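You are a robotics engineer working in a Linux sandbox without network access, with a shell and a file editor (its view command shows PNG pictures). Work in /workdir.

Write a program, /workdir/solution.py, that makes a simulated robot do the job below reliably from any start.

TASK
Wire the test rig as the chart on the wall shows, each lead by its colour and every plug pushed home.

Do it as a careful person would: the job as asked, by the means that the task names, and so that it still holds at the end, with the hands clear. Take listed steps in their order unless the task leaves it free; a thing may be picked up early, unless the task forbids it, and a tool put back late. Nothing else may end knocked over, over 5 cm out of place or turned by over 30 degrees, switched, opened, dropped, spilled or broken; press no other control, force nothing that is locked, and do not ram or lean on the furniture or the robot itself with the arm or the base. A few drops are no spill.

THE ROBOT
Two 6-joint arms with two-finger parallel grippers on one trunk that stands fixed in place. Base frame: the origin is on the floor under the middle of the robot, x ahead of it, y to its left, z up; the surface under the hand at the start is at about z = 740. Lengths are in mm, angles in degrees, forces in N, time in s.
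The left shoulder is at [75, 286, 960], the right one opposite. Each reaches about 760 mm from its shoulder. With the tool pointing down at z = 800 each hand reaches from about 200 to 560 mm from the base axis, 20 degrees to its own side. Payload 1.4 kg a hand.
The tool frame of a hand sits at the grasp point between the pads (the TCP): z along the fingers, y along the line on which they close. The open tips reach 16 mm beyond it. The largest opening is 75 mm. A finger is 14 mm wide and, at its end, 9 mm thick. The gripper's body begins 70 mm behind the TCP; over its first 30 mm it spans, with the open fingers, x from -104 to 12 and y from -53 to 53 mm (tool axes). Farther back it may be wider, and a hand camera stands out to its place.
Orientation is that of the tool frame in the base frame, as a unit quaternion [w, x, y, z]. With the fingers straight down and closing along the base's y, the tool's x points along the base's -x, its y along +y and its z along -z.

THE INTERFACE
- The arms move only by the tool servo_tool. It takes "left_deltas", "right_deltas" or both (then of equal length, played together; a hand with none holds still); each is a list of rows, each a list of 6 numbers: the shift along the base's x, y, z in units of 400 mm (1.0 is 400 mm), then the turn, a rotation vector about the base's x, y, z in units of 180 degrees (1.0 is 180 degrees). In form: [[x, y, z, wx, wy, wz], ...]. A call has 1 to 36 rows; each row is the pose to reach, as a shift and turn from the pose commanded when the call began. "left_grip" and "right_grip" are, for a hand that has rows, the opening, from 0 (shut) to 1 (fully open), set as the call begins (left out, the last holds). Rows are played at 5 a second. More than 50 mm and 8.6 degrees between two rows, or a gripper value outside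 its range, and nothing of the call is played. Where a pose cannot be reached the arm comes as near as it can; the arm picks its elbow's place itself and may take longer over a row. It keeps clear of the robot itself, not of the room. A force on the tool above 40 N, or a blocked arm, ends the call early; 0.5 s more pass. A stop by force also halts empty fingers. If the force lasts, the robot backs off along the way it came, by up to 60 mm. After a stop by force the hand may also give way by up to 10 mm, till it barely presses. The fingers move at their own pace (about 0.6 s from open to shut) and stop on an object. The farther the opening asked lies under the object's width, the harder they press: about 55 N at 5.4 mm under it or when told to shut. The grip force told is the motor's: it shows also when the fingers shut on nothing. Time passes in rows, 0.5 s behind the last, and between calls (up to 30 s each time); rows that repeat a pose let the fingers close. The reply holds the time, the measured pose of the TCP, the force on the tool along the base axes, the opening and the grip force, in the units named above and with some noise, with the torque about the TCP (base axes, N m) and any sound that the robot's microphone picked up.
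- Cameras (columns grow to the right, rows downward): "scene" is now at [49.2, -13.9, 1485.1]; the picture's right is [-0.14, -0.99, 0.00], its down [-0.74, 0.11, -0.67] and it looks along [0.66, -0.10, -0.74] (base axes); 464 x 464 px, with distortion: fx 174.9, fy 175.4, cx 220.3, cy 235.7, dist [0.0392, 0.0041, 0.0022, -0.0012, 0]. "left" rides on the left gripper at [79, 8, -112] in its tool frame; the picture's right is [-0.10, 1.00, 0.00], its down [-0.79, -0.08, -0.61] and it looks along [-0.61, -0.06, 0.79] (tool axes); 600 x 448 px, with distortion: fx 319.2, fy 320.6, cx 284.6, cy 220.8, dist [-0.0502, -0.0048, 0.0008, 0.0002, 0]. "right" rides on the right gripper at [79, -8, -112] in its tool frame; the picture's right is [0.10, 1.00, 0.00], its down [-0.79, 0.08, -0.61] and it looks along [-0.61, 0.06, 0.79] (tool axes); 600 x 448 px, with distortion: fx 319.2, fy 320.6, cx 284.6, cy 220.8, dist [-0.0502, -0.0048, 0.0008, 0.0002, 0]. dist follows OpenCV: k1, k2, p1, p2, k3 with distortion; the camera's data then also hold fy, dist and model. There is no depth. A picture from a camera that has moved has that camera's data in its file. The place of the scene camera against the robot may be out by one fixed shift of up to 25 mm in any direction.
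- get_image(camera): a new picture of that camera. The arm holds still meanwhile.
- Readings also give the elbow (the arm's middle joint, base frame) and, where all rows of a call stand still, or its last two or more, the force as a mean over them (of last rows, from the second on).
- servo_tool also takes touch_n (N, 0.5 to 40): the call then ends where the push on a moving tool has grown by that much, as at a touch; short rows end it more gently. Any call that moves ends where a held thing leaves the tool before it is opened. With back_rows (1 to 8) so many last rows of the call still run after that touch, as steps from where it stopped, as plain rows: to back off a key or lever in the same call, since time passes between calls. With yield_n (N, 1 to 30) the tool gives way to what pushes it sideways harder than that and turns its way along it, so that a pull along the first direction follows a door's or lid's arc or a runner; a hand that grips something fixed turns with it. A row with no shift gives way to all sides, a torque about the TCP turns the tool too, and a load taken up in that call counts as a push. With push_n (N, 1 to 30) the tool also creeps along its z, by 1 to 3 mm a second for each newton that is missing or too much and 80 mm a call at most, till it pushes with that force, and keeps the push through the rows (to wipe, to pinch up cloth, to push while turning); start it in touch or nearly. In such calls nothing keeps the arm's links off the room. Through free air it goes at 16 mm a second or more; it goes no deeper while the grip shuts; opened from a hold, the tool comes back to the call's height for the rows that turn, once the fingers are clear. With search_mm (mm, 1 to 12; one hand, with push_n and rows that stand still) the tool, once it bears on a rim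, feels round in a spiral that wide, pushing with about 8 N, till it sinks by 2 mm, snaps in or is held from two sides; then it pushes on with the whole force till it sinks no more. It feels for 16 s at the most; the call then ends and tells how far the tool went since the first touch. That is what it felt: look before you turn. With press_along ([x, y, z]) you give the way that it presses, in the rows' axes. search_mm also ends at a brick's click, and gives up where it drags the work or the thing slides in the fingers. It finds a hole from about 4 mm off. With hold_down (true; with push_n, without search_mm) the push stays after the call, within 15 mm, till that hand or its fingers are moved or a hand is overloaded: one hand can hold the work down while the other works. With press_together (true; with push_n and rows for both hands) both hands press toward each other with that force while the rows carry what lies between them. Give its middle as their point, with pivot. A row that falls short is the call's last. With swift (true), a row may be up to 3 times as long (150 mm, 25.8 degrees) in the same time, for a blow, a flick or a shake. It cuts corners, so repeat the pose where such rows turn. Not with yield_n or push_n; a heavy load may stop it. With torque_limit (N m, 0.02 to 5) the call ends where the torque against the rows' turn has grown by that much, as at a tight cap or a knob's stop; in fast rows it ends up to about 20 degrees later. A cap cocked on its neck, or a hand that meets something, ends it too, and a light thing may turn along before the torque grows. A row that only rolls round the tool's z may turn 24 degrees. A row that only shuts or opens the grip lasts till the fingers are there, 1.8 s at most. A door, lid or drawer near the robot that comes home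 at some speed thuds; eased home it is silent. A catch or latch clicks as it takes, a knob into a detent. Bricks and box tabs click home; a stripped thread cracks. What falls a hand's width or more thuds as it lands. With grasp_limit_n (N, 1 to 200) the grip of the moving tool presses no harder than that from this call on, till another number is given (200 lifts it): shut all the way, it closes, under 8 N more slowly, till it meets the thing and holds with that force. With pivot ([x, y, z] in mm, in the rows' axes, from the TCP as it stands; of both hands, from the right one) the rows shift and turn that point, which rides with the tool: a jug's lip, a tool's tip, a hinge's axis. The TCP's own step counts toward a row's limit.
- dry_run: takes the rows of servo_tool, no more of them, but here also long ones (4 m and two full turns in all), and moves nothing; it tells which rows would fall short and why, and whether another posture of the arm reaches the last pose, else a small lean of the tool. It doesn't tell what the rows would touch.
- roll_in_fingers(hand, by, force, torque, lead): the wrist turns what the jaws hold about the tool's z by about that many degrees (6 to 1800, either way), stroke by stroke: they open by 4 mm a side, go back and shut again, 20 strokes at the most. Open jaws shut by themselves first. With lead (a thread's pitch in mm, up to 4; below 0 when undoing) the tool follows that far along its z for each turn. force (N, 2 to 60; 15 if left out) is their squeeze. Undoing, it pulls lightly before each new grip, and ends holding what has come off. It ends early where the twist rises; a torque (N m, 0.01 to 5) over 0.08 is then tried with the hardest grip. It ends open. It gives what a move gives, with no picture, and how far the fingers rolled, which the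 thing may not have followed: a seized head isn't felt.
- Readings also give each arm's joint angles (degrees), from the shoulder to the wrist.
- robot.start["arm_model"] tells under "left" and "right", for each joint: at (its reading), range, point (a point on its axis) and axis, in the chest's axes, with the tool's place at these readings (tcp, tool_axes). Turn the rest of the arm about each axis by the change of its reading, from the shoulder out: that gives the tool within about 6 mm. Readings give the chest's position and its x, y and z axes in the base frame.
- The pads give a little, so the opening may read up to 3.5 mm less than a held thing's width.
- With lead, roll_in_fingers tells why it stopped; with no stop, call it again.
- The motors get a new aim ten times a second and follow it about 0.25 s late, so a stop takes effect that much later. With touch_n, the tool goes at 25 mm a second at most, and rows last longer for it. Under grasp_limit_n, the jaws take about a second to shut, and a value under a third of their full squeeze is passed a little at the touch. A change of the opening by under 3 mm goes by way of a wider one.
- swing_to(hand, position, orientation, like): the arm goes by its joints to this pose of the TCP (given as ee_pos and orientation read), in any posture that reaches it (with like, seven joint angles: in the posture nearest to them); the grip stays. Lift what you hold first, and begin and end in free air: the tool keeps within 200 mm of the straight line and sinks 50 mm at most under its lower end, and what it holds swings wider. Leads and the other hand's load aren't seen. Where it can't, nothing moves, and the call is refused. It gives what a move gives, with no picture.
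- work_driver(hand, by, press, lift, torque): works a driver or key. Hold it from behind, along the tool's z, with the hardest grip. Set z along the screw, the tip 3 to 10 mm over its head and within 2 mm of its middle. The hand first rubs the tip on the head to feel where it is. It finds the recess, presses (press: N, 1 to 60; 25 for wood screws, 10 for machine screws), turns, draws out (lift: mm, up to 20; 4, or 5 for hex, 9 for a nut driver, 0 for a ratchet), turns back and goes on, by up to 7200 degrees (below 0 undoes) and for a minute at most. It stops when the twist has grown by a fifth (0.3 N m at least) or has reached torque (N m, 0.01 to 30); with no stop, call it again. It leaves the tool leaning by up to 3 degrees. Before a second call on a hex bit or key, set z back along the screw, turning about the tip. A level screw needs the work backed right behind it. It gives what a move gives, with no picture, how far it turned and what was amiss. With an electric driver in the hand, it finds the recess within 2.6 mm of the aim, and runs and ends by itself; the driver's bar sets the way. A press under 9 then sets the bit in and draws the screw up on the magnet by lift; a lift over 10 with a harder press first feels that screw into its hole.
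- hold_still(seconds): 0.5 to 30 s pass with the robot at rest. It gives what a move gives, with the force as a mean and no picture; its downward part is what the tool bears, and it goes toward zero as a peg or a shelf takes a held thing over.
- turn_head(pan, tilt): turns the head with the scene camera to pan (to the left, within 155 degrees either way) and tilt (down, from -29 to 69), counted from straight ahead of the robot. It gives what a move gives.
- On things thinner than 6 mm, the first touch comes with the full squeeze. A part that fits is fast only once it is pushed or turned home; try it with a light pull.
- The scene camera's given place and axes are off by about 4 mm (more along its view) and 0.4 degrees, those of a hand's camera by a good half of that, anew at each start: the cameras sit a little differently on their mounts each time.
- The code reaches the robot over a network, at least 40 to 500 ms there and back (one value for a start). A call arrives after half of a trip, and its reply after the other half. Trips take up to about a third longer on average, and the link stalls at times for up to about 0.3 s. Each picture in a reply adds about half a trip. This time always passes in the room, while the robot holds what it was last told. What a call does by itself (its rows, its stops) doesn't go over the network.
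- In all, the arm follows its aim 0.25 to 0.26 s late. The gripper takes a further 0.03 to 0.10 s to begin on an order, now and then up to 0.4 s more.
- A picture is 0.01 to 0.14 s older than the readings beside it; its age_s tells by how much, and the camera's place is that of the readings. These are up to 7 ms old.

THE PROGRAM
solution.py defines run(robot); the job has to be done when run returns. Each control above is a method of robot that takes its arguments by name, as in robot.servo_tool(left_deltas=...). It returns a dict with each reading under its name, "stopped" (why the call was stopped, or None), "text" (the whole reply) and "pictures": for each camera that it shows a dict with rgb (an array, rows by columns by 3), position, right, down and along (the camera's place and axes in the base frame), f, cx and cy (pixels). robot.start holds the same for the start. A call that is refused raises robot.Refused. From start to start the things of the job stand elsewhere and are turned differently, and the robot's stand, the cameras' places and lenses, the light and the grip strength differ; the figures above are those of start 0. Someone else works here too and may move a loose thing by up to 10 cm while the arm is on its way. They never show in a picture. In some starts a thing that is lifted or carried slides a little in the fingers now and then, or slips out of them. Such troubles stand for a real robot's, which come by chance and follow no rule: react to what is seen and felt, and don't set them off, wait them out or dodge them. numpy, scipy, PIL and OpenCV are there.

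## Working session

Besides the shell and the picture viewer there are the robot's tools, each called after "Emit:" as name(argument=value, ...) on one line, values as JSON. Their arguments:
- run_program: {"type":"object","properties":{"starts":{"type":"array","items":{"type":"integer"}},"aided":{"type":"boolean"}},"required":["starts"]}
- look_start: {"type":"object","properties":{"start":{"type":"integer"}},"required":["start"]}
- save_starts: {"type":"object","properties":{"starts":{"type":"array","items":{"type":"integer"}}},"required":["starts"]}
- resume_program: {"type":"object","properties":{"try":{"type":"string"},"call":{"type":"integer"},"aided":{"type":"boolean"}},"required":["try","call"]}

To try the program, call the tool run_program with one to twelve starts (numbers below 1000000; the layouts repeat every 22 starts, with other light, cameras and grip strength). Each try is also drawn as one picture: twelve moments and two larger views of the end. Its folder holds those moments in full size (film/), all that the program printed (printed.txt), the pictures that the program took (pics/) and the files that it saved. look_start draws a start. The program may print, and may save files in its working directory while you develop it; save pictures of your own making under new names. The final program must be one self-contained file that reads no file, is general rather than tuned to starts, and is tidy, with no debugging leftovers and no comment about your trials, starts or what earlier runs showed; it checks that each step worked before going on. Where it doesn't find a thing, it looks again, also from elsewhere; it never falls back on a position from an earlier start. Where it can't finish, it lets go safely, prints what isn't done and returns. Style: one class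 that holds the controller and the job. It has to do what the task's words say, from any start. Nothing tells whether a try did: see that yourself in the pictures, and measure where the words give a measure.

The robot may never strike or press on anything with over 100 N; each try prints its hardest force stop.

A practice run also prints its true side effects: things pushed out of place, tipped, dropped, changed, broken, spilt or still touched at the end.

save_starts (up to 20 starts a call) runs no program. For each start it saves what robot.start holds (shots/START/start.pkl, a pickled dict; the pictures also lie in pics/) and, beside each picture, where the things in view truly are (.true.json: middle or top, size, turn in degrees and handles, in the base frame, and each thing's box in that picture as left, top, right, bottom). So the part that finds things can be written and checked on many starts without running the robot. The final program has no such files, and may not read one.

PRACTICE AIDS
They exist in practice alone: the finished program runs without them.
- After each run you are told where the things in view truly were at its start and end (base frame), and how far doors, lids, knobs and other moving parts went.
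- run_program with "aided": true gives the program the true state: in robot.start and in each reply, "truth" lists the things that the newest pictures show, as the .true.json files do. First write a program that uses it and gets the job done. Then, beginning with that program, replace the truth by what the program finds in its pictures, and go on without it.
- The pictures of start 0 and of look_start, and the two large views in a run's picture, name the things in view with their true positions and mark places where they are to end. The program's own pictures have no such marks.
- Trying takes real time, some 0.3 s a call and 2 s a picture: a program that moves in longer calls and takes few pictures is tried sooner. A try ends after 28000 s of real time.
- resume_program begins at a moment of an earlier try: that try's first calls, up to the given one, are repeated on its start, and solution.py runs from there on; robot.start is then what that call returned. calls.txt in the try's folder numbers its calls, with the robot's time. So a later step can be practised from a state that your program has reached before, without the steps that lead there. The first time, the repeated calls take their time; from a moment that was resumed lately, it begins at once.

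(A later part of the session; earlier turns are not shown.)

```bash
cd /workdir && sed -n 420,911p part1.py
```

```text
        """Move to a pose by way of the free space above the mat."""
        if self.busy and self.busy is not arm:
            self.park(self.busy)
        self.busy = arm
        self.go(arm, *self.raised(arm, self.tool(arm)), *self.raised(arm, goal), goal,
                speed=200.0, opening=opening)

    def park(self, arm):
        """Put an arm aside, high and clear of the mat."""
        aside = self.base() @ tool_pose((250, 480 * SIDE[arm.hand], 1000))
        if np.linalg.norm(aside[:3, 3] - self.tool(arm)[:3, 3]) > 30:
            self.go(arm, *self.raised(arm, self.tool(arm)), aside, speed=250.0)
        self.busy = None

    # -------------------------------------------------------------- pictures

    def look(self, arm):
        """A new picture from a hand, with all that is needed to measure in it."""
        reply = self.robot.get_image(camera=arm.hand)
        self.listen(reply)
        picture = reply["pictures"][arm.hand]
        self.follow_motors(arm, self.read_camera(picture) @ inverse(arm.told_mount), arm.q)
        self.age_errors(arm)
        view = self.make_view(picture, self.tool(arm) @ arm.mount)
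        view.free = self.clear_of_gripper(view, arm)
        return view

    @staticmethod
    def make_view(picture, camera):
        rgb = picture["rgb"].astype(np.float32)
        lens = np.array([[picture["f"], 0, picture["cx"]],
                         [0, picture.get("fy", picture["f"]), picture["cy"]], [0, 0, 1.0]])
        return SimpleNamespace(
            rgb=rgb, soft=np.sqrt(rgb + 4) / 4, twins=[], camera=camera, lens=lens, tint=None, others=None,
            dist=np.array(picture.get("dist", np.zeros(5)), float),
            free=np.ones(rgb.shape[:2], np.uint8))

    @staticmethod
    def project(view, points):
        """Pixels of points given in the camera's frame."""
        depth = np.maximum(points[..., 2], 1e-3)
        x, y = (np.clip(points[..., i] / depth, -3, 3) for i in (0, 1))
        k1, k2, p1, p2 = view.dist[:4]
        r2 = np.minimum(x * x + y * y, 3.0)
        scale = 1 + k1 * r2 + k2 * r2 * r2
        bent = np.stack([x * scale + 2 * p1 * x * y + p2 * (r2 + 2 * x * x),
                         y * scale + 2 * p2 * x * y + p1 * (r2 + 2 * y * y)], -1)
        return bent * np.diag(view.lens)[:2] + view.lens[:2, 2]

    def pixels(self, view, points):
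        """Pixels of points given in the rig's frame."""
        return self.project(view, carry(inverse(view.camera), points))

    @staticmethod
    def on_plane(view, pixels, axis, level):
        """Where the rays of these pixels meet a plane across one of the rig's axes."""
        flat = cv2.undistortPoints(np.asarray(pixels, float).reshape(-1, 1, 2), view.lens, view.dist)
        rays = np.c_[flat[:, 0], np.ones(len(flat))] @ view.camera[:3, :3].T
        reach = (level - view.camera[axis, 3]) / rays[:, axis]
        return view.camera[:3, 3] + rays * np.where(reach > 0, reach, 1e5)[:, None]

    @staticmethod
    def sample(image, pixels, how=cv2.INTER_LINEAR):
        return cv2.remap(image, pixels.astype(np.float32), None, how)

    @staticmethod
    def fill(mask, pixels, value=1):
        hull = cv2.convexHull(np.round(pixels * 8).astype(np.int32))
        cv2.fillConvexPoly(mask, hull, value, shift=3)

    def clear_of_gripper(self, view, arm):
        parts = [list(itertools.product((-100, 12), (-41, 41), (-100, -70)))]
        end = [(6, 0, 14.7), (6, 2.7, 14.7), (-6, 0, 14), (-6, 2.7, 14)]
        middle = [(6.7, 1.2, -14.8), (6.7, 7.6, -14.8), (-33, 1.4, -14.8), (-33, 7.6, -14.8)]
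        root = [(8, 3, -70), (8, 23, -70), (8, 22, -51), (-90, 5, -50), (-90, 22, -50), (-90, 22, -70)]
        for sign in (1, -1):
            parts += [(np.array(part) + (0, arm.opening / 2, 0)) * (1, sign, 1)
                      for part in (end + middle, middle + root)]
        free = np.ones_like(view.free)
        for part in parts:
            self.fill(free, self.project(view, carry(inverse(arm.mount), part)), 0)
        return cv2.erode(free, np.ones((3, 3), np.uint8))

    def find_edges(self, view, place, edges, reach):
        """Search the picture across each model edge.

        Gives for each sample the length in view that it stands for, and the
        pixel, normal and strength of what was found. If the view has twins, only
        edges count that are at the same pixels in all of them.
        """
        at = self.project(view, carry(place, edges[:, :3]))
        along = self.project(view, carry(place, edges[:, :3] + 0.1 * edges[:, 3:6])) - at
        length = 10 * np.linalg.norm(along, axis=1) + 1e-9
        along *= 10 / length[:, None]
        normal = along[:, ::-1] * (1, -1)
        bright = self.project(view, carry(place, edges[:, :3] + 0.1 * edges[:, 6:9])) - at
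        sign = np.sign((bright * normal).sum(1))[:, None]
        steps = np.arange(-reach - 1.0, reach + 1.01, 0.5)
        grid = (at[:, None, None] + normal[:, None, None] * steps[:, None, None]
                + along[:, None, None] * np.array([-1.0, 0.0, 1.0])[:, None]).reshape(len(at), -1, 2)
        profile = np.array([self.sample(soft, grid, cv2.INTER_CUBIC).reshape(len(at), -1, 3, 3).mean(2)
                            for soft in [view.soft] + view.twins])
        slope = profile[:, :, 2:] - profile[:, :, :-2]
        slope = np.where(sign == 0, np.sqrt((slope ** 2).mean(3)), slope.mean(3) * sign).min(0)
        free = self.sample(view.free, grid, cv2.INTER_NEAREST).reshape(len(at), -1, 3).all(2)
        slope *= free[:, 2:] & free[:, :-2]
        steps = steps[1:-1]
        best = 1 + np.argmax((slope * np.exp(-0.5 * (steps / reach) ** 2))[:, 1:-1], 1)
        before, peak, after = (slope[np.arange(len(at)), best + i] for i in (-1, 0, 1))
        shift = steps[best] + 0.25 * np.clip(
            (before - after) / np.minimum(before - 2 * peak + after, -1e-6), -2, 2)
        middle = free.shape[1] // 2
        visible = free[:, middle - 3:middle + 4].all(1)
        strength = np.minimum(peak / 0.12, 1.0) * (peak > 0.035) * (peak > np.maximum(before, after) - 0.01)
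        return length * visible, at + normal * shift[:, None], normal, strength

    def fit(self, view, place, outline, pivot, doubt, reaches, noise=1.0, start=np.zeros(6)):
        """Fit a model's pose in the camera's frame to the edges in the picture.

        outline(pose) gives the model's edges. The pose may shift and turn about
        the frame pivot, as far as the covariance doubt allows. The result tells
        the length (pixels) of the edges that match, and their share of all.
        """
        prior, inner = inverse(doubt), inverse(pivot) @ place
        change, known, matched, total = start, prior, 0.0, 0.0
        place = pivot @ pose(change[:3], change[3:]) @ inner
        for reach in reaches:
            edges = outline(place)
            found = (edges[:, :3], *self.find_edges(view, place, edges, reach))
            points, length, pixels, normal, strength = (part[found[1] > 0] for part in found)
            length = np.minimum(length, 5.0)
            for _ in range(4):
                seen = carry(place, points)
                miss = ((pixels - self.project(view, seen)) * normal).sum(1)
                pull = np.c_[normal, -(normal * seen[:, :2]).sum(1) / seen[:, 2]]
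                pull = pull * view.lens[0, 0] / seen[:, 2:] @ pivot[:3, :3]
                lever = carry(inverse(pivot), seen) - change[:3]
                jacobian = np.c_[pull, np.radians(np.cross(lever, pull))]
                weight = strength * ramp(length, -1, 3) / (1 + (miss / (reach / 4)) ** 2) / noise ** 2
                known = prior + jacobian.T @ (jacobian * weight[:, None])
                change = change + np.linalg.solve(known, jacobian.T @ (weight * miss) - prior @ change)
                place = pivot @ pose(change[:3], change[3:]) @ inner
            matched, total = length[(np.abs(miss) < 0.9) & (strength > 0)].sum(), length.sum()
        return SimpleNamespace(place=place, change=change, doubt=inverse(known),
                               matched=matched, share=matched / max(total, 1.0))

    @staticmethod
    def ratios(rgb):
        """Each pixel's two colour ratios and its brightness, as logarithms."""
        red, green, blue = np.moveaxis(np.log(rgb + 6), -1, 0)
        return np.stack([red - green, blue - green, (red + green + blue) / 3], -1)

    @staticmethod
    def hue(tint, colour):
        """How much these tints look like a strong colour, from 0 to 1."""
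        wanted = np.array(TINTS[colour], np.float32)
        part = tint[..., :2] @ wanted / (wanted @ wanted)
        stray = np.linalg.norm(tint[..., :2] - part[..., None] * wanted, axis=-1) / np.linalg.norm(wanted)
        return ramp(part, 0.25, 0.5) * ramp(stray / np.maximum(part, 0.2), 0.5, 0.3)

    def tints(self, view):
        """The picture's colour ratios and brightness, counted from the mat's."""
        if view.tint is None:
            tint = self.ratios(view.rgb)
            grid = np.stack(np.meshgrid(np.arange(-330, -20, 4.0), np.arange(-470, 470, 4.0), MAT_Z), -1)
            pixels = self.pixels(view, grid[:, :, 0])
            mat = self.sample(tint, pixels)[self.sample(view.free, pixels, cv2.INTER_NEAREST) > 0]
            if len(mat) < 50:
                raise Trouble("the mat is not in view")
            view.tint = tint - np.median(mat, 0)
        return view.tint

    def likeness(self, view, colour):
        """How much each pixel looks like this colour, from 0 to 1."""
        if colour != "white":
            return self.hue(self.tints(view), colour) * view.free
        tint = cv2.GaussianBlur(self.tints(view), (0, 0), 0.8)
        mat = ((np.linalg.norm(tint[..., :2], axis=2) < 0.15) & (tint[..., :2].sum(2) < 0.14)) * view.free
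        mat = mat.astype(np.float32)
        near = cv2.GaussianBlur(tint * mat[..., None], (0, 0), 14)
        tint = tint - near / (cv2.GaussianBlur(mat, (0, 0), 14)[..., None] + 1e-3)
        grey = ramp(np.linalg.norm(tint[..., :2] - np.float32(TINTS[colour]), axis=2), 0.3, 0.18)
        if view.camera[2, 3] < 130:       # in the hand's shadow, brightness tells nothing
            return grey * ramp(tint[..., :2].sum(2), 0.08, 0.18) * view.free
        return (grey * ramp(tint[..., :2].sum(2) + 0.3 * tint[..., 2], 0.12, 0.26)
                * ramp(tint[..., 2], -0.45, -0.15) * view.free)

    # ------------------------------------------------------- finding the rig

    @staticmethod
    def hole_edges(socket):
        _, y, kind = socket
        w, h = np.array(KINDS[kind].hole) / 2
        if KINDS[kind].round:
            angles = np.radians(np.arange(0, 360, 30))
            return np.array([(0, y + w * c, w * s, 0, -s * w / 2, c * w / 2, 0, c, s)
                             for c, s in zip(np.cos(angles), np.sin(angles))])
        edges = []
        for sign in (1, -1):
            edges.append(edge((0, y - w + 1, sign * h), (0, y + w - 1, sign * h), 5, (0, 0, sign)))
            edges.append(edge((0, y + sign * w, 1 - h), (0, y + sign * w, h - 1), 4, (0, sign, 0)))
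        return np.vstack(edges)

    def make_rig_edges(self):
        edges = [self.hole_edges(socket) for socket in PORTS + DEVICES]
        for y, (w, low, high) in [(0.0, HUB_FACE)] + [(y, DEVICE_FACE) for _, y, _ in DEVICES]:
            count = int(w / 4)
            edges.append(edge((0, y - w + 4, high), (0, y + w - 4, high), count, (0, 0, 1)))
            edges.append(edge((0, y - w + 4, low), (0, y + w - 4, low), count, (0, 0, -1 if y else 1)))
            for sign in (1, -1):
                edges.append(edge((1, y + sign * w, low + 4), (1, y + sign * w, high - 4), 6))
        w, _, high = HUB_FACE
        edges.append(edge((RIG_DEPTH, 5 - w, high + 1), (RIG_DEPTH, w - 5, high + 1), 30, (-1, 0, 0)))
        return np.vstack(edges)

    def match_rig(self, view):
        """Match the colours of the boxes' tops. Gives the score and where the rig seems to be."""
        tint = self.tints(view)
        white = ramp(tint[..., 2], 0.1, 0.5) * ramp(np.linalg.norm(tint[..., :2] - 0.18, axis=2), 0.3, 0.15)
        dark = ramp(tint[..., 2], -0.15, -0.5)
        layers = np.dstack([white, self.likeness(view, "blue"), self.likeness(view, "red"), dark])
        x, y = np.meshgrid(np.arange(-240, 320, 3.0), np.arange(-750, 750, 3.0))
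        grid, row = np.dstack([x, y, np.full_like(x, HUB_FACE[2])]), (x > -12) & (x < RIG_DEPTH)
        boxes = {name: row & (np.abs(y - at) < DEVICE_FACE[0]) for name, at, _ in DEVICES}
        rest = boxes["BATTERY"] | boxes["JOYSTICK"] | boxes["CAMERA"] | boxes["SPEAKER"]
        parts = (row & (np.abs(y) < HUB_FACE[0]), boxes["SONAR"], boxes["SERVO"], rest)
        near = [cv2.dilate(part.astype(np.uint8), np.ones((11, 11), np.uint8)) for part in parts]
        template = np.dstack([2.0 * part - around for part, around in zip(parts, near)]) * (1, 2, 2, 0.4)
        rows, columns = np.nonzero(np.any(template, axis=2))
        corner = rows.min(), columns.min()
        template = template[corner[0]:rows.max() + 1, corner[1]:columns.max() + 1].astype(np.float32)
        best = (-np.inf, None)
        for yaw in np.arange(-15, 15.1, 1.5):
            turn = pose(turn=(0, 0, yaw))
            flat = self.sample(layers.astype(np.float32), self.pixels(view, carry(turn, grid)))
            _, score, _, at = cv2.minMaxLoc(cv2.matchTemplate(flat, template, cv2.TM_CCORR))
            if score > best[0]:
                best = (score, turn @ pose(grid[at[::-1]] - grid[corner]))
        return best[0] / template[template > 0].sum(), best[1]

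    def find_rig_from_head(self):
        """Place the robot roughly in the rig's frame."""
        for pan, tilt in ((0, 55), (-10, 45), (12, 50)):
            self.robot.turn_head(pan=pan, tilt=tilt)
            picture = self.robot.get_image(camera="scene")["pictures"]["scene"]
            score, rig = self.match_rig(self.make_view(picture, self.base() @ self.read_camera(picture)))
            if score > 0.3:
                self.state[:4] = difference(inverse(rig) @ self.base(), np.eye(4))[[0, 1, 2, 5]]
                return
        raise Trouble("the rig was not found")

    def spot_sockets(self, view):
        """The hub's sockets as a row of dark spots: their places in the rig and their pixels."""
        grey = view.soft.mean(2)
        dark = 1 - grey / cv2.morphologyEx(grey, cv2.MORPH_CLOSE, np.ones((21, 21), np.uint8))
        _, labels, sizes, spots = cv2.connectedComponentsWithStats(((dark > 0.25) * view.free).astype(np.uint8))
        depth = np.bincount(labels.ravel(), dark.ravel()) / sizes[:, 4]
        solid = sizes[:, 4] / (sizes[:, 2] * sizes[:, 3])
        at = self.on_plane(view, spots, 0, 0.0)[:, 1:]
        keep = (solid > 0.5) & (sizes[:, 4] > 3) & (sizes[:, 4] < 400) & (np.abs(at) < (220, 90)).all(1)
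        spots, at, worth = spots[keep], at[keep], (depth * solid)[keep]
        ys = np.array([y for _, y, _ in PORTS])
        best = (0.0, [], [])
        for a, d in itertools.permutations(at, 2):
            if 96 < a[0] - d[0] < 144 and abs(a[1] - d[1]) < 30:
                row = d + np.outer((ys - ys[4]) / (ys[1] - ys[4]), a - d)
                gaps = np.linalg.norm(row[:, None] - at, axis=2)
                hit, nearest = gaps.min(1) < 2.5 + np.abs(ys - 20) / 40, gaps.argmin(1)
                if hit.sum() >= 6 and worth[nearest[hit]].sum() > best[0]:
                    best = (worth[nearest[hit]].sum(), np.outer(ys[hit], (0, 1, 0)), spots[nearest[hit]])
        return best[1:]

    def find_rig_from_hand(self, arm, view):
        """A wide search for the rig in a hand's picture, for an arm whose errors are unknown."""
        sockets, spots = self.spot_sockets(view)
        if len(spots) == 0:
            return False
        before = self.state.copy()
        for _ in range(4):
            tool, sensitivity = self.tool(arm), self.sensitivity(arm)

            def sockets_at(change):
                moved = pose(tool[:3, 3] + change[:3], change[3:]) @ pose(-tool[:3, 3]) @ tool
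                return self.project(view, carry(inverse(moved @ arm.mount), sockets)).ravel()

            now = sockets_at(np.zeros(6))
            jacobian = np.transpose([sockets_at(0.1 * step) - now for step in np.eye(6)]) * 10 @ sensitivity
            miss = spots.ravel() - now + jacobian @ (self.state - before)
            spread = jacobian @ self.doubt @ jacobian.T + 0.25 * np.eye(len(now))
            self.state = before + self.doubt @ jacobian.T @ np.linalg.solve(spread, miss)
        view.camera = self.tool(arm) @ arm.mount
        if self.track_rig(arm, view, (3, 5, 6, 4, 3, 2, 2)):
            return True
        self.state = before
        return False

    def track_rig(self, arm, view, reaches=(6, 4, 2, 2), socket=None, sideways=False):
        """Measure the rig in a hand's picture and correct the model of the arm by it.

        A socket that is in plain view anchors the fit. Seen sideways, the boxes'
        rounded upper edges mislead, so the rail's edge stands in for them.
        """
        clear = SimpleNamespace(**vars(view))
        clear.free = view.free.copy()
        plugs = [(self.home(taken), taken[2]) for taken in self.plugged]
        if arm.held:
            plugs.append((self.tool(arm) @ arm.held.place, arm.held.kind))
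        for place, kind in plugs:
            self.fill(clear.free, self.pixels(view, carry(place, self.plug_bounds(kind))), 0)
        edges = self.rig_edges[(self.rig_edges[:, 0] < 30) | (view.camera[2, 3] > 100)]
        if sideways:
            x, y, z = RAIL_EDGE
            edges = np.vstack([edges[edges[:, 2] < 30], edge((x, -y, z), (x, y, z), 200, (1, 0, 0))])
        start = np.zeros(6)
        if socket:
            start[1:3] = self.spot_hole(clear, socket)
            edges = np.vstack([edges] + [self.hole_edges(socket)] * 3)
        place, sensitivity = inverse(view.camera), self.sensitivity(arm)
        fit = self.fit(clear, place, lambda _: edges, place @ pose(self.tool(arm)[:3, 3]),
                       sensitivity @ self.doubt @ sensitivity.T, reaches, start=start)
        view.rig, view.start = fit, start  # dev
        if fit.matched < 100 or fit.share < 0.45:
            return False
        self.learn(sensitivity, -fit.change, fit.doubt)
        view.camera = self.tool(arm) @ arm.mount
        return True

    def spot_hole(self, view, socket):
        """How far (y, z) from its expected place the dark hole of a socket is seen."""
        edges = self.hole_edges(socket)
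        shifts = np.array(list(itertools.product([0.0], *[np.arange(-5, 5.1, 0.25)] * 2)))
        sides = [self.pixels(view, shifts[:, None] + edges[:, :3] + out * edges[:, 6:]) for out in (-0.5, 0.4)]
        inside, outside = (self.sample(view.soft, side).mean(2) for side in sides)
        free = self.sample(view.free, sides[0]) * self.sample(view.free, sides[1])
        score = (np.clip(outside - inside, -0.15, 0.15) * free).mean(1)
        return shifts[np.argmax(score - 0.0008 * (shifts ** 2).sum(1)), 1:]

    def calibrate_mount(self, arm, view):
        """Find how the camera sits on its hand, from the outline of the open fingers."""
        edges = []
        for sign in (1, -1):
            for line, outward, count in ((FINGER_BACK, (0, sign, 0), 12), (FINGER_END, (0, 0, 1), 4),
                                         (FINGER_FRONT, (0, -sign, 0), 8)):
                line = (np.array(line) + (0, arm.opening / 2, 0)) * (1, sign, 1)
                edges += [edge(a, b, count, outward) for a, b in zip(line, line[1:])]
        view.free[:] = 1
        fit = self.fit(view, inverse(arm.told_mount), lambda _: np.vstack(edges), np.eye(4),
                       np.diag(np.repeat([3.0, 0.25], 3) ** 2), (14, 10, 6, 3, 2), 0.5)
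        if fit.share > 0.7:
            arm.mount = inverse(fit.place)
        return fit.share > 0.7

    # ----------------------------------------------------- finding the plugs

    @staticmethod
    def home(socket, gap=0.0):
        """The pose of a plug in this socket, or drawn out of it by gap."""
        return pose((-HALF_LENGTH - gap, socket[1], 0))

    @staticmethod
    def section(kind, grow=0.0):
        """The corners (y, z) of the cross-section of a plug's body."""
        if KINDS[kind].round:
            angles = np.radians(np.arange(0, 360, 15))
            return (HALF_HEIGHT + grow) * np.c_[np.cos(angles), np.sin(angles)]
        half = np.array([KINDS[kind].width / 2, HALF_HEIGHT]) + grow - 0.4
        return half * [(1, -1), (1, 1), (-1, 1), (-1, -1)]

    def plug_body(self, kind, grow=0.0):
        return np.array([(sign * (HALF_LENGTH + grow), y, z)
                         for sign in (1, -1) for y, z in self.section(kind, grow)])

    @staticmethod
    def plug_sleeve(grow=0.0):
        angles = np.radians(np.arange(0, 360, 30))
        return np.array([(x, (r + grow) * np.cos(a), (r + grow) * np.sin(a)) for a in angles
                         for x, r in ((-HALF_LENGTH, 4.0), (-HALF_LENGTH - SLEEVE - grow, 2.6))])

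    def plug_bounds(self, kind):
        return np.vstack([self.plug_body(kind, 1.5), self.plug_sleeve(1.5)])

    def plug_edges(self, view, kind, place):
        """The edges of a plug's body that a camera sees when the plug has this pose."""
        eye, corners, length = inverse(place)[:3, 3], self.section(kind), HALF_LENGTH - 0.25
        following = np.roll(corners, -1, 0)
        outward = (following - corners)[:, ::-1] * (1, -1)
        facing = ((eye[1:] - corners) * outward).sum(1) > 4 * np.linalg.norm(outward, axis=1)
        smooth, edges = KINDS[kind].round, []
        for i, (a, b) in enumerate(zip(corners, following)):
            if (facing[i] != facing[i - 1]) or (facing[i] and not smooth):
                edges.append(edge((1 - length, *a), (length - 1, *a), 8))
            inset = 0.0 if smooth else 0.08 * (b - a)
            for x in (length, -length):
                if facing[i] or eye[0] / x > 1:
                    edges.append(edge((x, *(a + inset)), (x, *(b - inset)), 1 if smooth else 8))
        edges = np.vstack(edges or [np.zeros((0, 9))])
        if eye[0] > 0:
            return edges
        sleeve = cv2.convexHull(self.project(view, carry(place, self.plug_sleeve(0.7))).astype(np.float32))
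        pixels = self.project(view, carry(place, edges[:, :3])).tolist()
        return edges[[cv2.pointPolygonTest(sleeve, pixel, False) < 0 for pixel in pixels]]

    def match_plug(self, view, likeness, kind, places, slack):
        """Which of these poses (camera's frame), shifted across the view, fits a colour's patch."""
        best = (-1.0, None)
        padded = cv2.copyMakeBorder(likeness.astype(np.float32), *[300] * 4, cv2.BORDER_CONSTANT)
        for place in places:
            scale = view.lens[0, 0] / place[2, 3]
            tail = [(x - HALF_LENGTH - SLEEVE, y, z) for x, y, z in itertools.product((0, -5), (-2, 2), (-2, 2))]
            tip = list(itertools.product((HALF_LENGTH, HALF_LENGTH + 9), (-6, 6), (-3, 3)))
            shapes = [self.project(view, carry(place, points)) + 300 for points in (
                self.plug_body(kind), self.plug_sleeve(), tail, self.plug_body(kind, 4.0),
                self.plug_sleeve(4.0), tip)]
            low = np.vstack(shapes).min(0).astype(int)
            size = np.vstack(shapes).max(0).astype(int) - low + 2
            masks = [np.zeros(size[::-1], np.float32) for _ in shapes]
            for mask, shape in zip(masks, shapes):
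                self.fill(mask, shape - low)
            body, sleeve, tail, around, around_sleeve, tip = masks
            inside = np.maximum.reduce([body, sleeve, tail])
            outside = np.maximum(around, around_sleeve) * (1 - inside) * (1 - tip)
            stem = inside - body
            template = (body / body.sum() * 0.8 + stem / max(stem.sum(), 1) * 0.2 - outside / outside.sum())
            room = int(slack * scale) + 1
            (left, top), (right, bottom) = low - room, low + size + room
            if min(left, top) < 0 or right > padded.shape[1] or bottom > padded.shape[0]:
                continue
            scores = cv2.matchTemplate(padded[top:bottom, left:right], template, cv2.TM_CCORR)
            _, score, _, at = cv2.minMaxLoc(scores)
            if score > best[0]:
                best = (score, pose(np.r_[(np.array(at) - room) / scale, 0]) @ place)
        return best

    def lying_plug(self, view, likeness, kind, point, yaws, spread):
        """The plug on the mat with one of these yaws, about spread from this point, if any."""
        places = [inverse(view.camera) @ pose(point, (0, 0, yaw)) for yaw in yaws]
        score, place = self.match_plug(view, likeness, kind, places, 6.0 + spread)
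        if score < 0.5:
            return None
        place, eye, doubt = view.camera @ place, view.camera[:3, 3], np.array([spread, spread, 2.0])
        ray = (place[:3, 3] - eye) / doubt
        place[:3, 3] = eye + ray * doubt * ((point - eye) / doubt @ ray) / (ray @ ray)
        plug = self.trace_plug(view, kind, place, np.diag(np.r_[doubt, 1.0, 1.0, 6.0] ** 2), (4, 3, 2, 2))
        plug.score = score + 0.3 * plug.share
        return plug

    def trace_plug(self, view, kind, place, doubt, reaches):
        """Refine the pose of a lying plug by its edges."""
        place = inverse(view.camera) @ place
        fit = self.fit(view, place, lambda p: self.plug_edges(view, kind, p), place, doubt, reaches)
        place = view.camera @ fit.place
        return SimpleNamespace(place=pose(place[:3, 3], (0, 0, heading(place))),
                               doubt=fit.doubt, share=fit.share)

    def follow_plug(self, view, colour, kind, plug):
        """Measure a lying plug again from nearer by. None if it is no longer there."""
        doubt = plug.doubt + np.diag(np.array([0.7, 0.7, 0.7, 0.5, 0.5, 1.0]) ** 2)
        tries = [self.trace_plug(view, kind, plug.place @ pose(shift), doubt, (5, 4, 3, 2, 2))
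                 for shift in ((0, 0, 0), (0, 2, 0), (0, -2, 0), (0, 0, 2), (0, 0, -2))]
        best = max(tries, key=lambda found: found.share - 0.05 * np.linalg.norm(
            found.place[:3, 3] - plug.place[:3, 3]))
        return best if best.share > 0.4 and self.cover(view, colour, kind, best.place) > 0.3 else None

    def cover(self, view, colour, kind, place):
        """How much of what is in view of a plug's body with this pose has this colour."""
        body = np.zeros_like(view.free)
        self.fill(body, self.pixels(view, carry(place, self.plug_body(kind, -0.7))))
        body = (body * view.free) > 0
        return self.likeness(view, colour)[body].mean() if body.sum() > 20 else 0.0

    def spot_plugs(self, view, colour, kind):
        """The plugs of one colour that lie on the mat in this picture, best first."""
        likeness = self.likeness(view, colour)
        for socket in self.plugged:
            self.fill(likeness, self.pixels(view, carry(self.home(socket), self.plug_bounds(socket[2]))), 0)
        thick = cv2.distanceTransform((likeness > 0.5).astype(np.uint8), cv2.DIST_L2, 5)
        rows, columns = np.nonzero((thick > 2) & (thick >= cv2.dilate(thick, np.ones((9, 9), np.uint8))))
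        if len(rows) == 0:
            return []
        points = self.on_plane(view, np.c_[columns, rows], 2, REST_Z)
        radius = thick[rows, columns] * carry(inverse(view.camera), points)[:, 2] / view.lens[0, 0]
        on_mat = (points[:, 0] < -14) & (points[:, 0] > -480) & (np.abs(points[:, 1]) < 530)
        found, tried = [], []
        for i in np.argsort(-radius):
            if not (on_mat[i] and 4.0 < radius[i] < 14) or len(tried) > 5 \
                    or any(np.linalg.norm(points[i] - other) < 12 for other in tried):
                continue
            tried.append(points[i])
            plug = self.lying_plug(view, likeness, kind, points[i], range(0, 360, 12), 5.0)
            if plug and all(np.linalg.norm(plug.place[:3, 3] - other.place[:3, 3]) > 12 for other in found):
                found.append(plug)
        return sorted(found, key=lambda plug: -plug.score)
```

```bash
cd /workdir && sed -n 1,300p part2.py
```

```text
    def overlook(self, arm, point):
        """Look down on a point of the mat."""
        usual = np.clip((carry(inverse(self.base()), point)[0] - 330) / 10, -15, 15)
        for lean, height in itertools.product(usual + np.array([0, 12, -12, 24]), (290, 250, 340)):
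            goal = tool_pose((0, 0, 0), 0, lean)
            eye = point + height * np.array([-np.tan(np.radians(lean + 20)), 0, 1])
            goal[:3, 3] = eye - goal[:3, :3] @ arm.mount[:3, 3]
            if self.has_room(arm, goal):
                self.travel(arm, goal, opening=0.0)
                view = self.look(arm)
                self.track_rig(arm, view)
                return view
        return None

    def survey_points(self, side):
        nearest = carry(self.base(), (215, 0, 0))[0]
        return [np.array([x, y * side, REST_Z]) for x, y in
                ((-100, 110), (-100, 330), (max(-255, nearest), 330), (max(-255, nearest), 110))]

    @staticmethod
    def merge(plugs):
        """One entry for each plug that was seen more than once, best first."""
        result = []
        for plug in sorted(plugs, key=lambda plug: -plug.score):
            if all(np.linalg.norm(plug.place[:3, 3] - other.place[:3, 3]) > 30 for other in result):
                result.append(plug)
        return result

    def survey(self, arm):
        """Note the plugs that lie on this arm's side of the mat."""
        for point in self.survey_points(SIDE[arm.hand]):
            view = self.overlook(arm, point)
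            for colour, (device, _) in self.leads.items() if view else ():
                found = self.loose.get(colour, []) + self.spot_plugs(view, colour, device[2])
                self.loose[colour] = self.merge(found)[:2]

    def find_plug(self, colour, socket):
        """Look for the loose plug that is meant for this socket, first where it was seen last."""
        mate, = set(self.leads[colour]) - {socket}
        count = 1 if mate in self.plugged else 2

        def choose(plugs):
            return max(plugs, key=lambda plug: plug.place[1, 3] * (socket[1] - mate[1]))

        points = self.survey_points(1) + self.survey_points(-1)
        known = self.loose.get(colour, [])[:count]
        expected = np.r_[choose(known).place[:2, 3] if known else (-150, socket[1]), REST_Z]
        if mate in self.plugged:
            anchor = np.array([-40, mate[1], REST_Z])
            expected = anchor + (expected - anchor) * min(1.0, LEAD_REACH / np.linalg.norm(expected - anchor))
        points.sort(key=lambda point: np.linalg.norm(point - expected))
        found = []
        for point in [expected] + points:
            view = self.overlook(self.arm_near(point[1], socket[1]), point)
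            found = self.merge(found + (self.spot_plugs(view, colour, socket[2]) if view else []))[:count]
            sure = [plug for plug in found if plug.score > 0.75]
            self.note("seen", colour, f1(point[:2], 0), [(f1(p.place[:2, 3], 0), round(heading(p.place)), round(p.score, 2)) for p in found])  # dev
            near = [plug for plug in sure if np.linalg.norm(plug.place[:3, 3] - expected) < 120]
            if len(sure) == count:
                break
            if near and len(known) == count:
                found = near[:1] + [plug for plug in known if plug is not choose(known)]
                break
        if not found:
            raise Trouble("no loose %s plug was found" % colour)
        self.loose[colour] = found
        return choose(found)

    def arm_near(self, y, side):
        """The arm on this side, unless y lies well over on the other."""
        return self.arms["left" if (y if abs(y) > 180 else side) > 0 else "right"]

    def crowding(self, view, colour, place):
        """How much of the mat around a plug with this pose is taken by other leads."""
        grid = np.stack(np.meshgrid(np.arange(-40, 32, 1.5), np.arange(-28, 28.1, 1.5), -3.0), -1)[:, :, 0]
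        pixels = self.pixels(view, carry(place, grid))
        if view.others is None:
            view.others = sum(self.likeness(view, other) for other in TINTS if other != colour)
            view.others = (np.minimum(view.others, 1) + 0.03 * (1 - view.free)).astype(np.float32)
        inside = self.sample(np.ones_like(view.others), pixels)
        return np.mean(self.sample(view.others, pixels) + 0.03 * (1 - inside))

    # ------------------------------------------------------------- the chart

    def read_chart(self, view):
        """The two sockets of each colour. Empty unless the whole chart reads clearly."""

        def wall(points):
            points = CHART + np.insert(points, 0, 0.0, axis=-1)
            return self.ratios(self.sample(view.rgb, self.pixels(view, points)))

        grid = np.dstack(np.meshgrid(np.arange(-300.0, 300), np.arange(-200.0, 200)))
        tint = wall(grid)
        red = self.hue(tint - np.median(tint[100:300, 100:500], (0, 1)), "red") > 0.5
        _, _, sizes, spots = cv2.connectedComponentsWithStats(red.astype(np.uint8))
        spots = spots[(sizes[:, 2:4].max(1) < 18) & (sizes[:, 4] > 8)] + grid[0, 0]
        if len(spots) < 4:
            return {}
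        pins = spots[np.linalg.norm(CHART_PINS[:, None] - spots, axis=2).argmin(1)]
        if np.ptp(pins - CHART_PINS, axis=0).max() > 30:
            return {}
        warp = cv2.getPerspectiveTransform(np.float32(CHART_PINS), np.float32(pins))
        patch = np.dstack(np.meshgrid(np.arange(-11.0, 12), np.arange(-3.0, 4)))

        def line_colour(point):
            across = wall(cv2.perspectiveTransform(patch + point, warp)).mean(0)
            across = (across - across[[0, 1, -2, -1]].mean(0))[6:-6]
            scores = {colour: self.hue(across, colour).sum() for colour in TINTS if colour != "white"}
            colour = max(scores, key=scores.get)
            if scores[colour] > 1:
                return colour
            return "white" if np.ptp(across[:, 2]) > 0.1 else None

        ports, devices = ([line_colour(point) for point in row] for row in (CHART_PORTS, CHART_DEVICES))
        self.note("chart", ports, devices)  # dev
        if any(ports.count(colour) != 1 or devices.count(colour) != 1 for colour in TINTS):
            return {}
        leads = {colour: (DEVICES[devices.index(colour)], PORTS[ports.index(colour)]) for colour in TINTS}
        return leads if all(device[2] == port[2] for device, port in leads.values()) else {}

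    def study_chart(self, arm):
        for position, lean in (((-230, 0, 300), 62), ((-250, 60 * SIDE[arm.hand], 300), 55),
                               ((-200, 0, 340), 52), ((-270, 0, 260), 68)):
            if not self.leads and self.has_room(arm, tool_pose(position, 0, lean)):
                self.travel(arm, tool_pose(position, 0, lean), opening=0.0)
                self.leads = self.read_chart(self.look(arm))

    # -------------------------------------------------------------- planning

    @staticmethod
    def hold(lean, yaw=0.0, roll=0.0, along=-6.3):
        """A hand's pose in the frame of a lying plug, with its fingertips just above the mat."""
        hand = pose(turn=(roll, 0, 0)) @ tool_pose((0, 0, 0), yaw, lean)
        tips = carry(hand, list(itertools.product((-6, 6), (-15, 15), (14.7,))))
        hand[:3, 3] = -carry(hand, FINGERTIP) + (along, 0, 0)
        hand[2, 3] = -4.5 - tips[:, 2].min()
        return hand

    def can_take(self, arm, goal, margin=7.0):
        return self.has_room(arm, goal, margin) and self.has_room(arm, pose((0, 0, 50)) @ goal, margin)

    def arms_for(self, socket):
        return sorted(self.arms.values(), key=lambda arm: -SIDE[arm.hand] * socket[1])

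    def plan_insertion(self, place, socket, margin=7.0):
        """An arm and a hold for taking a lying plug straight into its socket, if there is one.

        The fingers flare, so the hand has to lean back to get a plug home.
        """
        for arm in self.arms_for(socket):
            for lean, yaw in ((45, 0), (40, 0), (45, 10), (45, -10), (40, 10), (40, -10), (35, 0),
                              (35, 10), (35, -10)):
                hold = self.hold(lean, yaw)
                if arm.ready and self.can_take(arm, place @ hold, margin) and all(
                        self.posture(arm, self.home(socket, gap) @ self.hold(lean), 7.0) is not None
                        for gap in (0, 45)):
                    return arm, hold
        return None

    def plan_turn(self, place, socket):
        """Arms and holds for taking a plug from above, most natural first."""
        options = sorted(
            itertools.product((15, 0, -15, 30), (0, 12, -12, 24, -24), (0, 10, -10, 20, -20), (0, 180),
                              range(1 + (socket in PORTS))),
            key=lambda o: abs(o[0] - 12) / 15 + abs(o[1]) / 8 + abs(o[2]) / 5 + o[3] / 90 + 4 * o[4])
        for lean, yaw, roll, flip, other in options:
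            arm, hold = self.arms_for(socket)[other], self.hold(lean, yaw + flip, roll, -2.0)
            if self.can_take(arm, place @ hold):
                yield arm, hold, self.hold(lean, flip, 0.0, -2.0)

    def resting_places(self, colour, socket, view=None):
        """Poses in front of a socket in which a plug may be laid down, best first."""
        mate, = set(self.leads[colour]) - {socket}
        side = np.sign(socket[1] - mate[1])
        options = []
        for x, shift, yaw in itertools.product((-90, -120, -150, -185, -220), (-90, -60, -30, 0, 30),
                                               (40, 20, 60, 0)):
            place = pose((x, socket[1] + side * shift, REST_Z), (0, 0, side * yaw))
            slack = LEAD_REACH - np.linalg.norm(place[:2, 3] - (-40, mate[1]))
            if mate not in self.plugged or slack > 30:
                cost = abs(x + 115) / 100 + abs(shift + 20) / 100 + abs(yaw - 35) / 40
                options.append((cost + (40 * self.crowding(view, colour, place) if view else 0), place))
        return [place for _, place in sorted(options, key=lambda option: option[0])]

    # -------------------------------------------------------------- handling

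    @staticmethod
    def between_jaws(place):
        """The nearest pose (tool's frame) that shut jaws allow a plug."""
        flipped = place[1, 1] < 0
        pitch = np.degrees(np.arctan2(-place[2, 0], place[0, 0]))
        return pose(place[:3, 3] * (1, 0, 1), (0, pitch, 0)) @ pose(turn=(180 * flipped, 0, 0))

    def reach_for(self, arm, place, hold, height):
        """The hand's pose this high above a plug, turned a little if it has to be."""
        for yaw in (0, 4, -4, 8, -8):
            goal = pose((0, 0, height)) @ place @ pose(turn=(0, 0, yaw)) @ hold
            if self.posture(arm, goal) is not None:
                return goal
        raise Trouble("the plug is out of reach")

    def pick_up(self, arm, hold, plug, colour, kind):
        """Close in on a lying plug under the eye of the hand's camera, and grip it."""
        others = [other for other in self.loose[colour] if other is not plug]
        self.travel(arm, self.reach_for(arm, plug.place, hold, 50), opening=KINDS[kind].width + 13)
        view = self.look(arm)
        self.track_rig(arm, view)
        likeness, point = self.likeness(view, colour), np.r_[plug.place[:2, 3], REST_Z]
        yaws = heading(plug.place) + np.arange(-18, 19, 6)
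        plug = self.lying_plug(view, likeness, kind, point, yaws, 7.0)
        if plug is None:
            raise Trouble("the %s plug is not where it was seen" % colour)
        self.note("  hover", f1(plug.place[:3, 3]), round(heading(plug.place)), round(plug.score, 2), round(plug.share, 2))  # dev
        for height in (14, 0, 12, 0, 12, 0):
            self.go(arm, self.reach_for(arm, plug.place, hold, height), speed=60.0)
            view = self.look(arm)
            found = self.follow_plug(view, colour, kind, plug)
            if found is None and self.cover(view, colour, kind, plug.place) < 0.2:
                raise Trouble("the %s plug was lost from view" % colour)
            plug = found or plug
            miss = carry(inverse(plug.place) @ self.tool(arm), FINGERTIP) - carry(hold, FINGERTIP)
            self.note("  at", height, f1(plug.place[:3, 3]), round(heading(plug.place)), found and round(found.share, 2), "miss", f1(miss))  # dev
            if height == 0 and np.all(np.abs(miss) < (3.0, 5.0, 3.5)):
                break
        else:
            raise Trouble("the fingers did not get around the %s plug" % colour)
        self.shut_on(arm, plug.place, colour, kind)
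        self.loose[colour] = others

    def shut_on(self, arm, place, colour, kind):
        self.grip(arm, 0.0, 6)
        self.note("  width", arm.opening, self.reply[arm.hand + "_finger_force"])  # dev
        if not -4.0 < arm.opening - KINDS[kind].width < 0.5:
            raise Trouble("the fingers did not shut on the %s plug alone" % colour)
        arm.held = SimpleNamespace(colour=colour, kind=kind,
                                   place=self.between_jaws(inverse(self.tool(arm)) @ place))

    def let_go(self, arm):
        width = KINDS[arm.held.kind].width if arm.held else arm.opening
        arm.held = None
        self.grip(arm, min(width + 11, FULL_OPENING), 4)

    @staticmethod
    def check_grip(arm):
        if arm.opening < KINDS[arm.held.kind].width - 6:
            raise Trouble("the %s plug slipped out" % arm.held.colour)

    def measure_held(self, arm, view, other):
        """Find how the plug sits between the fingers; it may have slid.

        Its edges are those that stay put in two views with different backgrounds.
        """
        held, view.twins, fits = arm.held, [other.soft], []
        doubt = np.diag(np.array([1.0, 0.02, 1.5, 0.02, 3.0, 0.02]) ** 2)
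        for z, pitch in itertools.product((0, -2.5, 2.5, -5, 5), (0, -7, 7, -14, 14, -21, 21)):
            place = inverse(arm.mount) @ held.place @ pose((0, 0, z), (0, pitch, 0))
            fit = self.fit(view, place, lambda p: self.plug_edges(view, held.kind, p), place,
                           doubt, (4, 3, 2), 0.7)
            fit.slide = difference(inverse(held.place) @ arm.mount @ fit.place, np.eye(4))
            fits.append(fit)
        best = max(fits, key=lambda fit: fit.matched * (1 + fit.share)
                   * (1 - 0.025 * np.linalg.norm(fit.slide / np.repeat([1, 3], 3))))
        self.note("  held", round(best.share, 2), round(best.matched), f1(best.slide[[0, 2, 4]]))  # dev
        if best.share > 0.4:
            held.place = arm.mount @ best.place
        return best.share > 0.4

    def lay_down(self, arm, place):
        """Put the held plug on the mat with this pose."""
        colour, goal = arm.held.colour, place @ inverse(arm.held.place)
        self.travel(arm, pose((0, 0, 20)) @ goal)
        self.go(arm, pose((0, 0, 1)) @ goal, speed=50.0)
        self.let_go(arm)
        self.loose[colour] = [SimpleNamespace(place=place, score=1.0)] + self.loose[colour]
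        self.go(arm, pose((0, 0, 35)) @ self.tool(arm), speed=100.0)

    def turn_plug(self, plug, colour, socket):
        """Lay a plug in front of its socket, turned so that it can be taken for plugging in."""
        self.note("turning", colour)  # dev
        arm = self.arms_for(socket)[0]
        places = self.resting_places(colour, socket, self.overlook(arm, np.array([-150, socket[1], REST_Z])))
        arm, hold, place = self.choose_turn(plug.place, places, colour, socket)
        self.note("  with", arm.hand, "hold", f1(difference(hold, tool_pose((0, 0, 0)))[3:], 0), "to", f1(place[:2, 3], 0), round(heading(place)))  # dev
        self.pick_up(arm, hold, plug, colour, socket[2])
        self.lay_down(arm, place)

    def choose_turn(self, start, places, colour, socket):
        """The arm, hold and new place for a plug; where none is ideal, one that is a step on the way."""
        holds = list(itertools.islice(self.plan_turn(start, socket), 12))
        halfway = [place @ pose(turn=(0, 0, np.sign(heading(start)) * 50)) for place in places[:10]]
        for place, ideal in [(place, True) for place in places[:40]] + [(place, False) for place in halfway]:
            for arm, hold, aligned in holds:
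                if self.can_take(arm, place @ aligned, 9.0):
                    if not ideal or self.plan_insertion(place, socket, 15.0):
                        return arm, hold, place
                    break
        raise Trouble("the %s plug is out of reach" % colour)

    # ----------------------------------------------------------- plugging in
```

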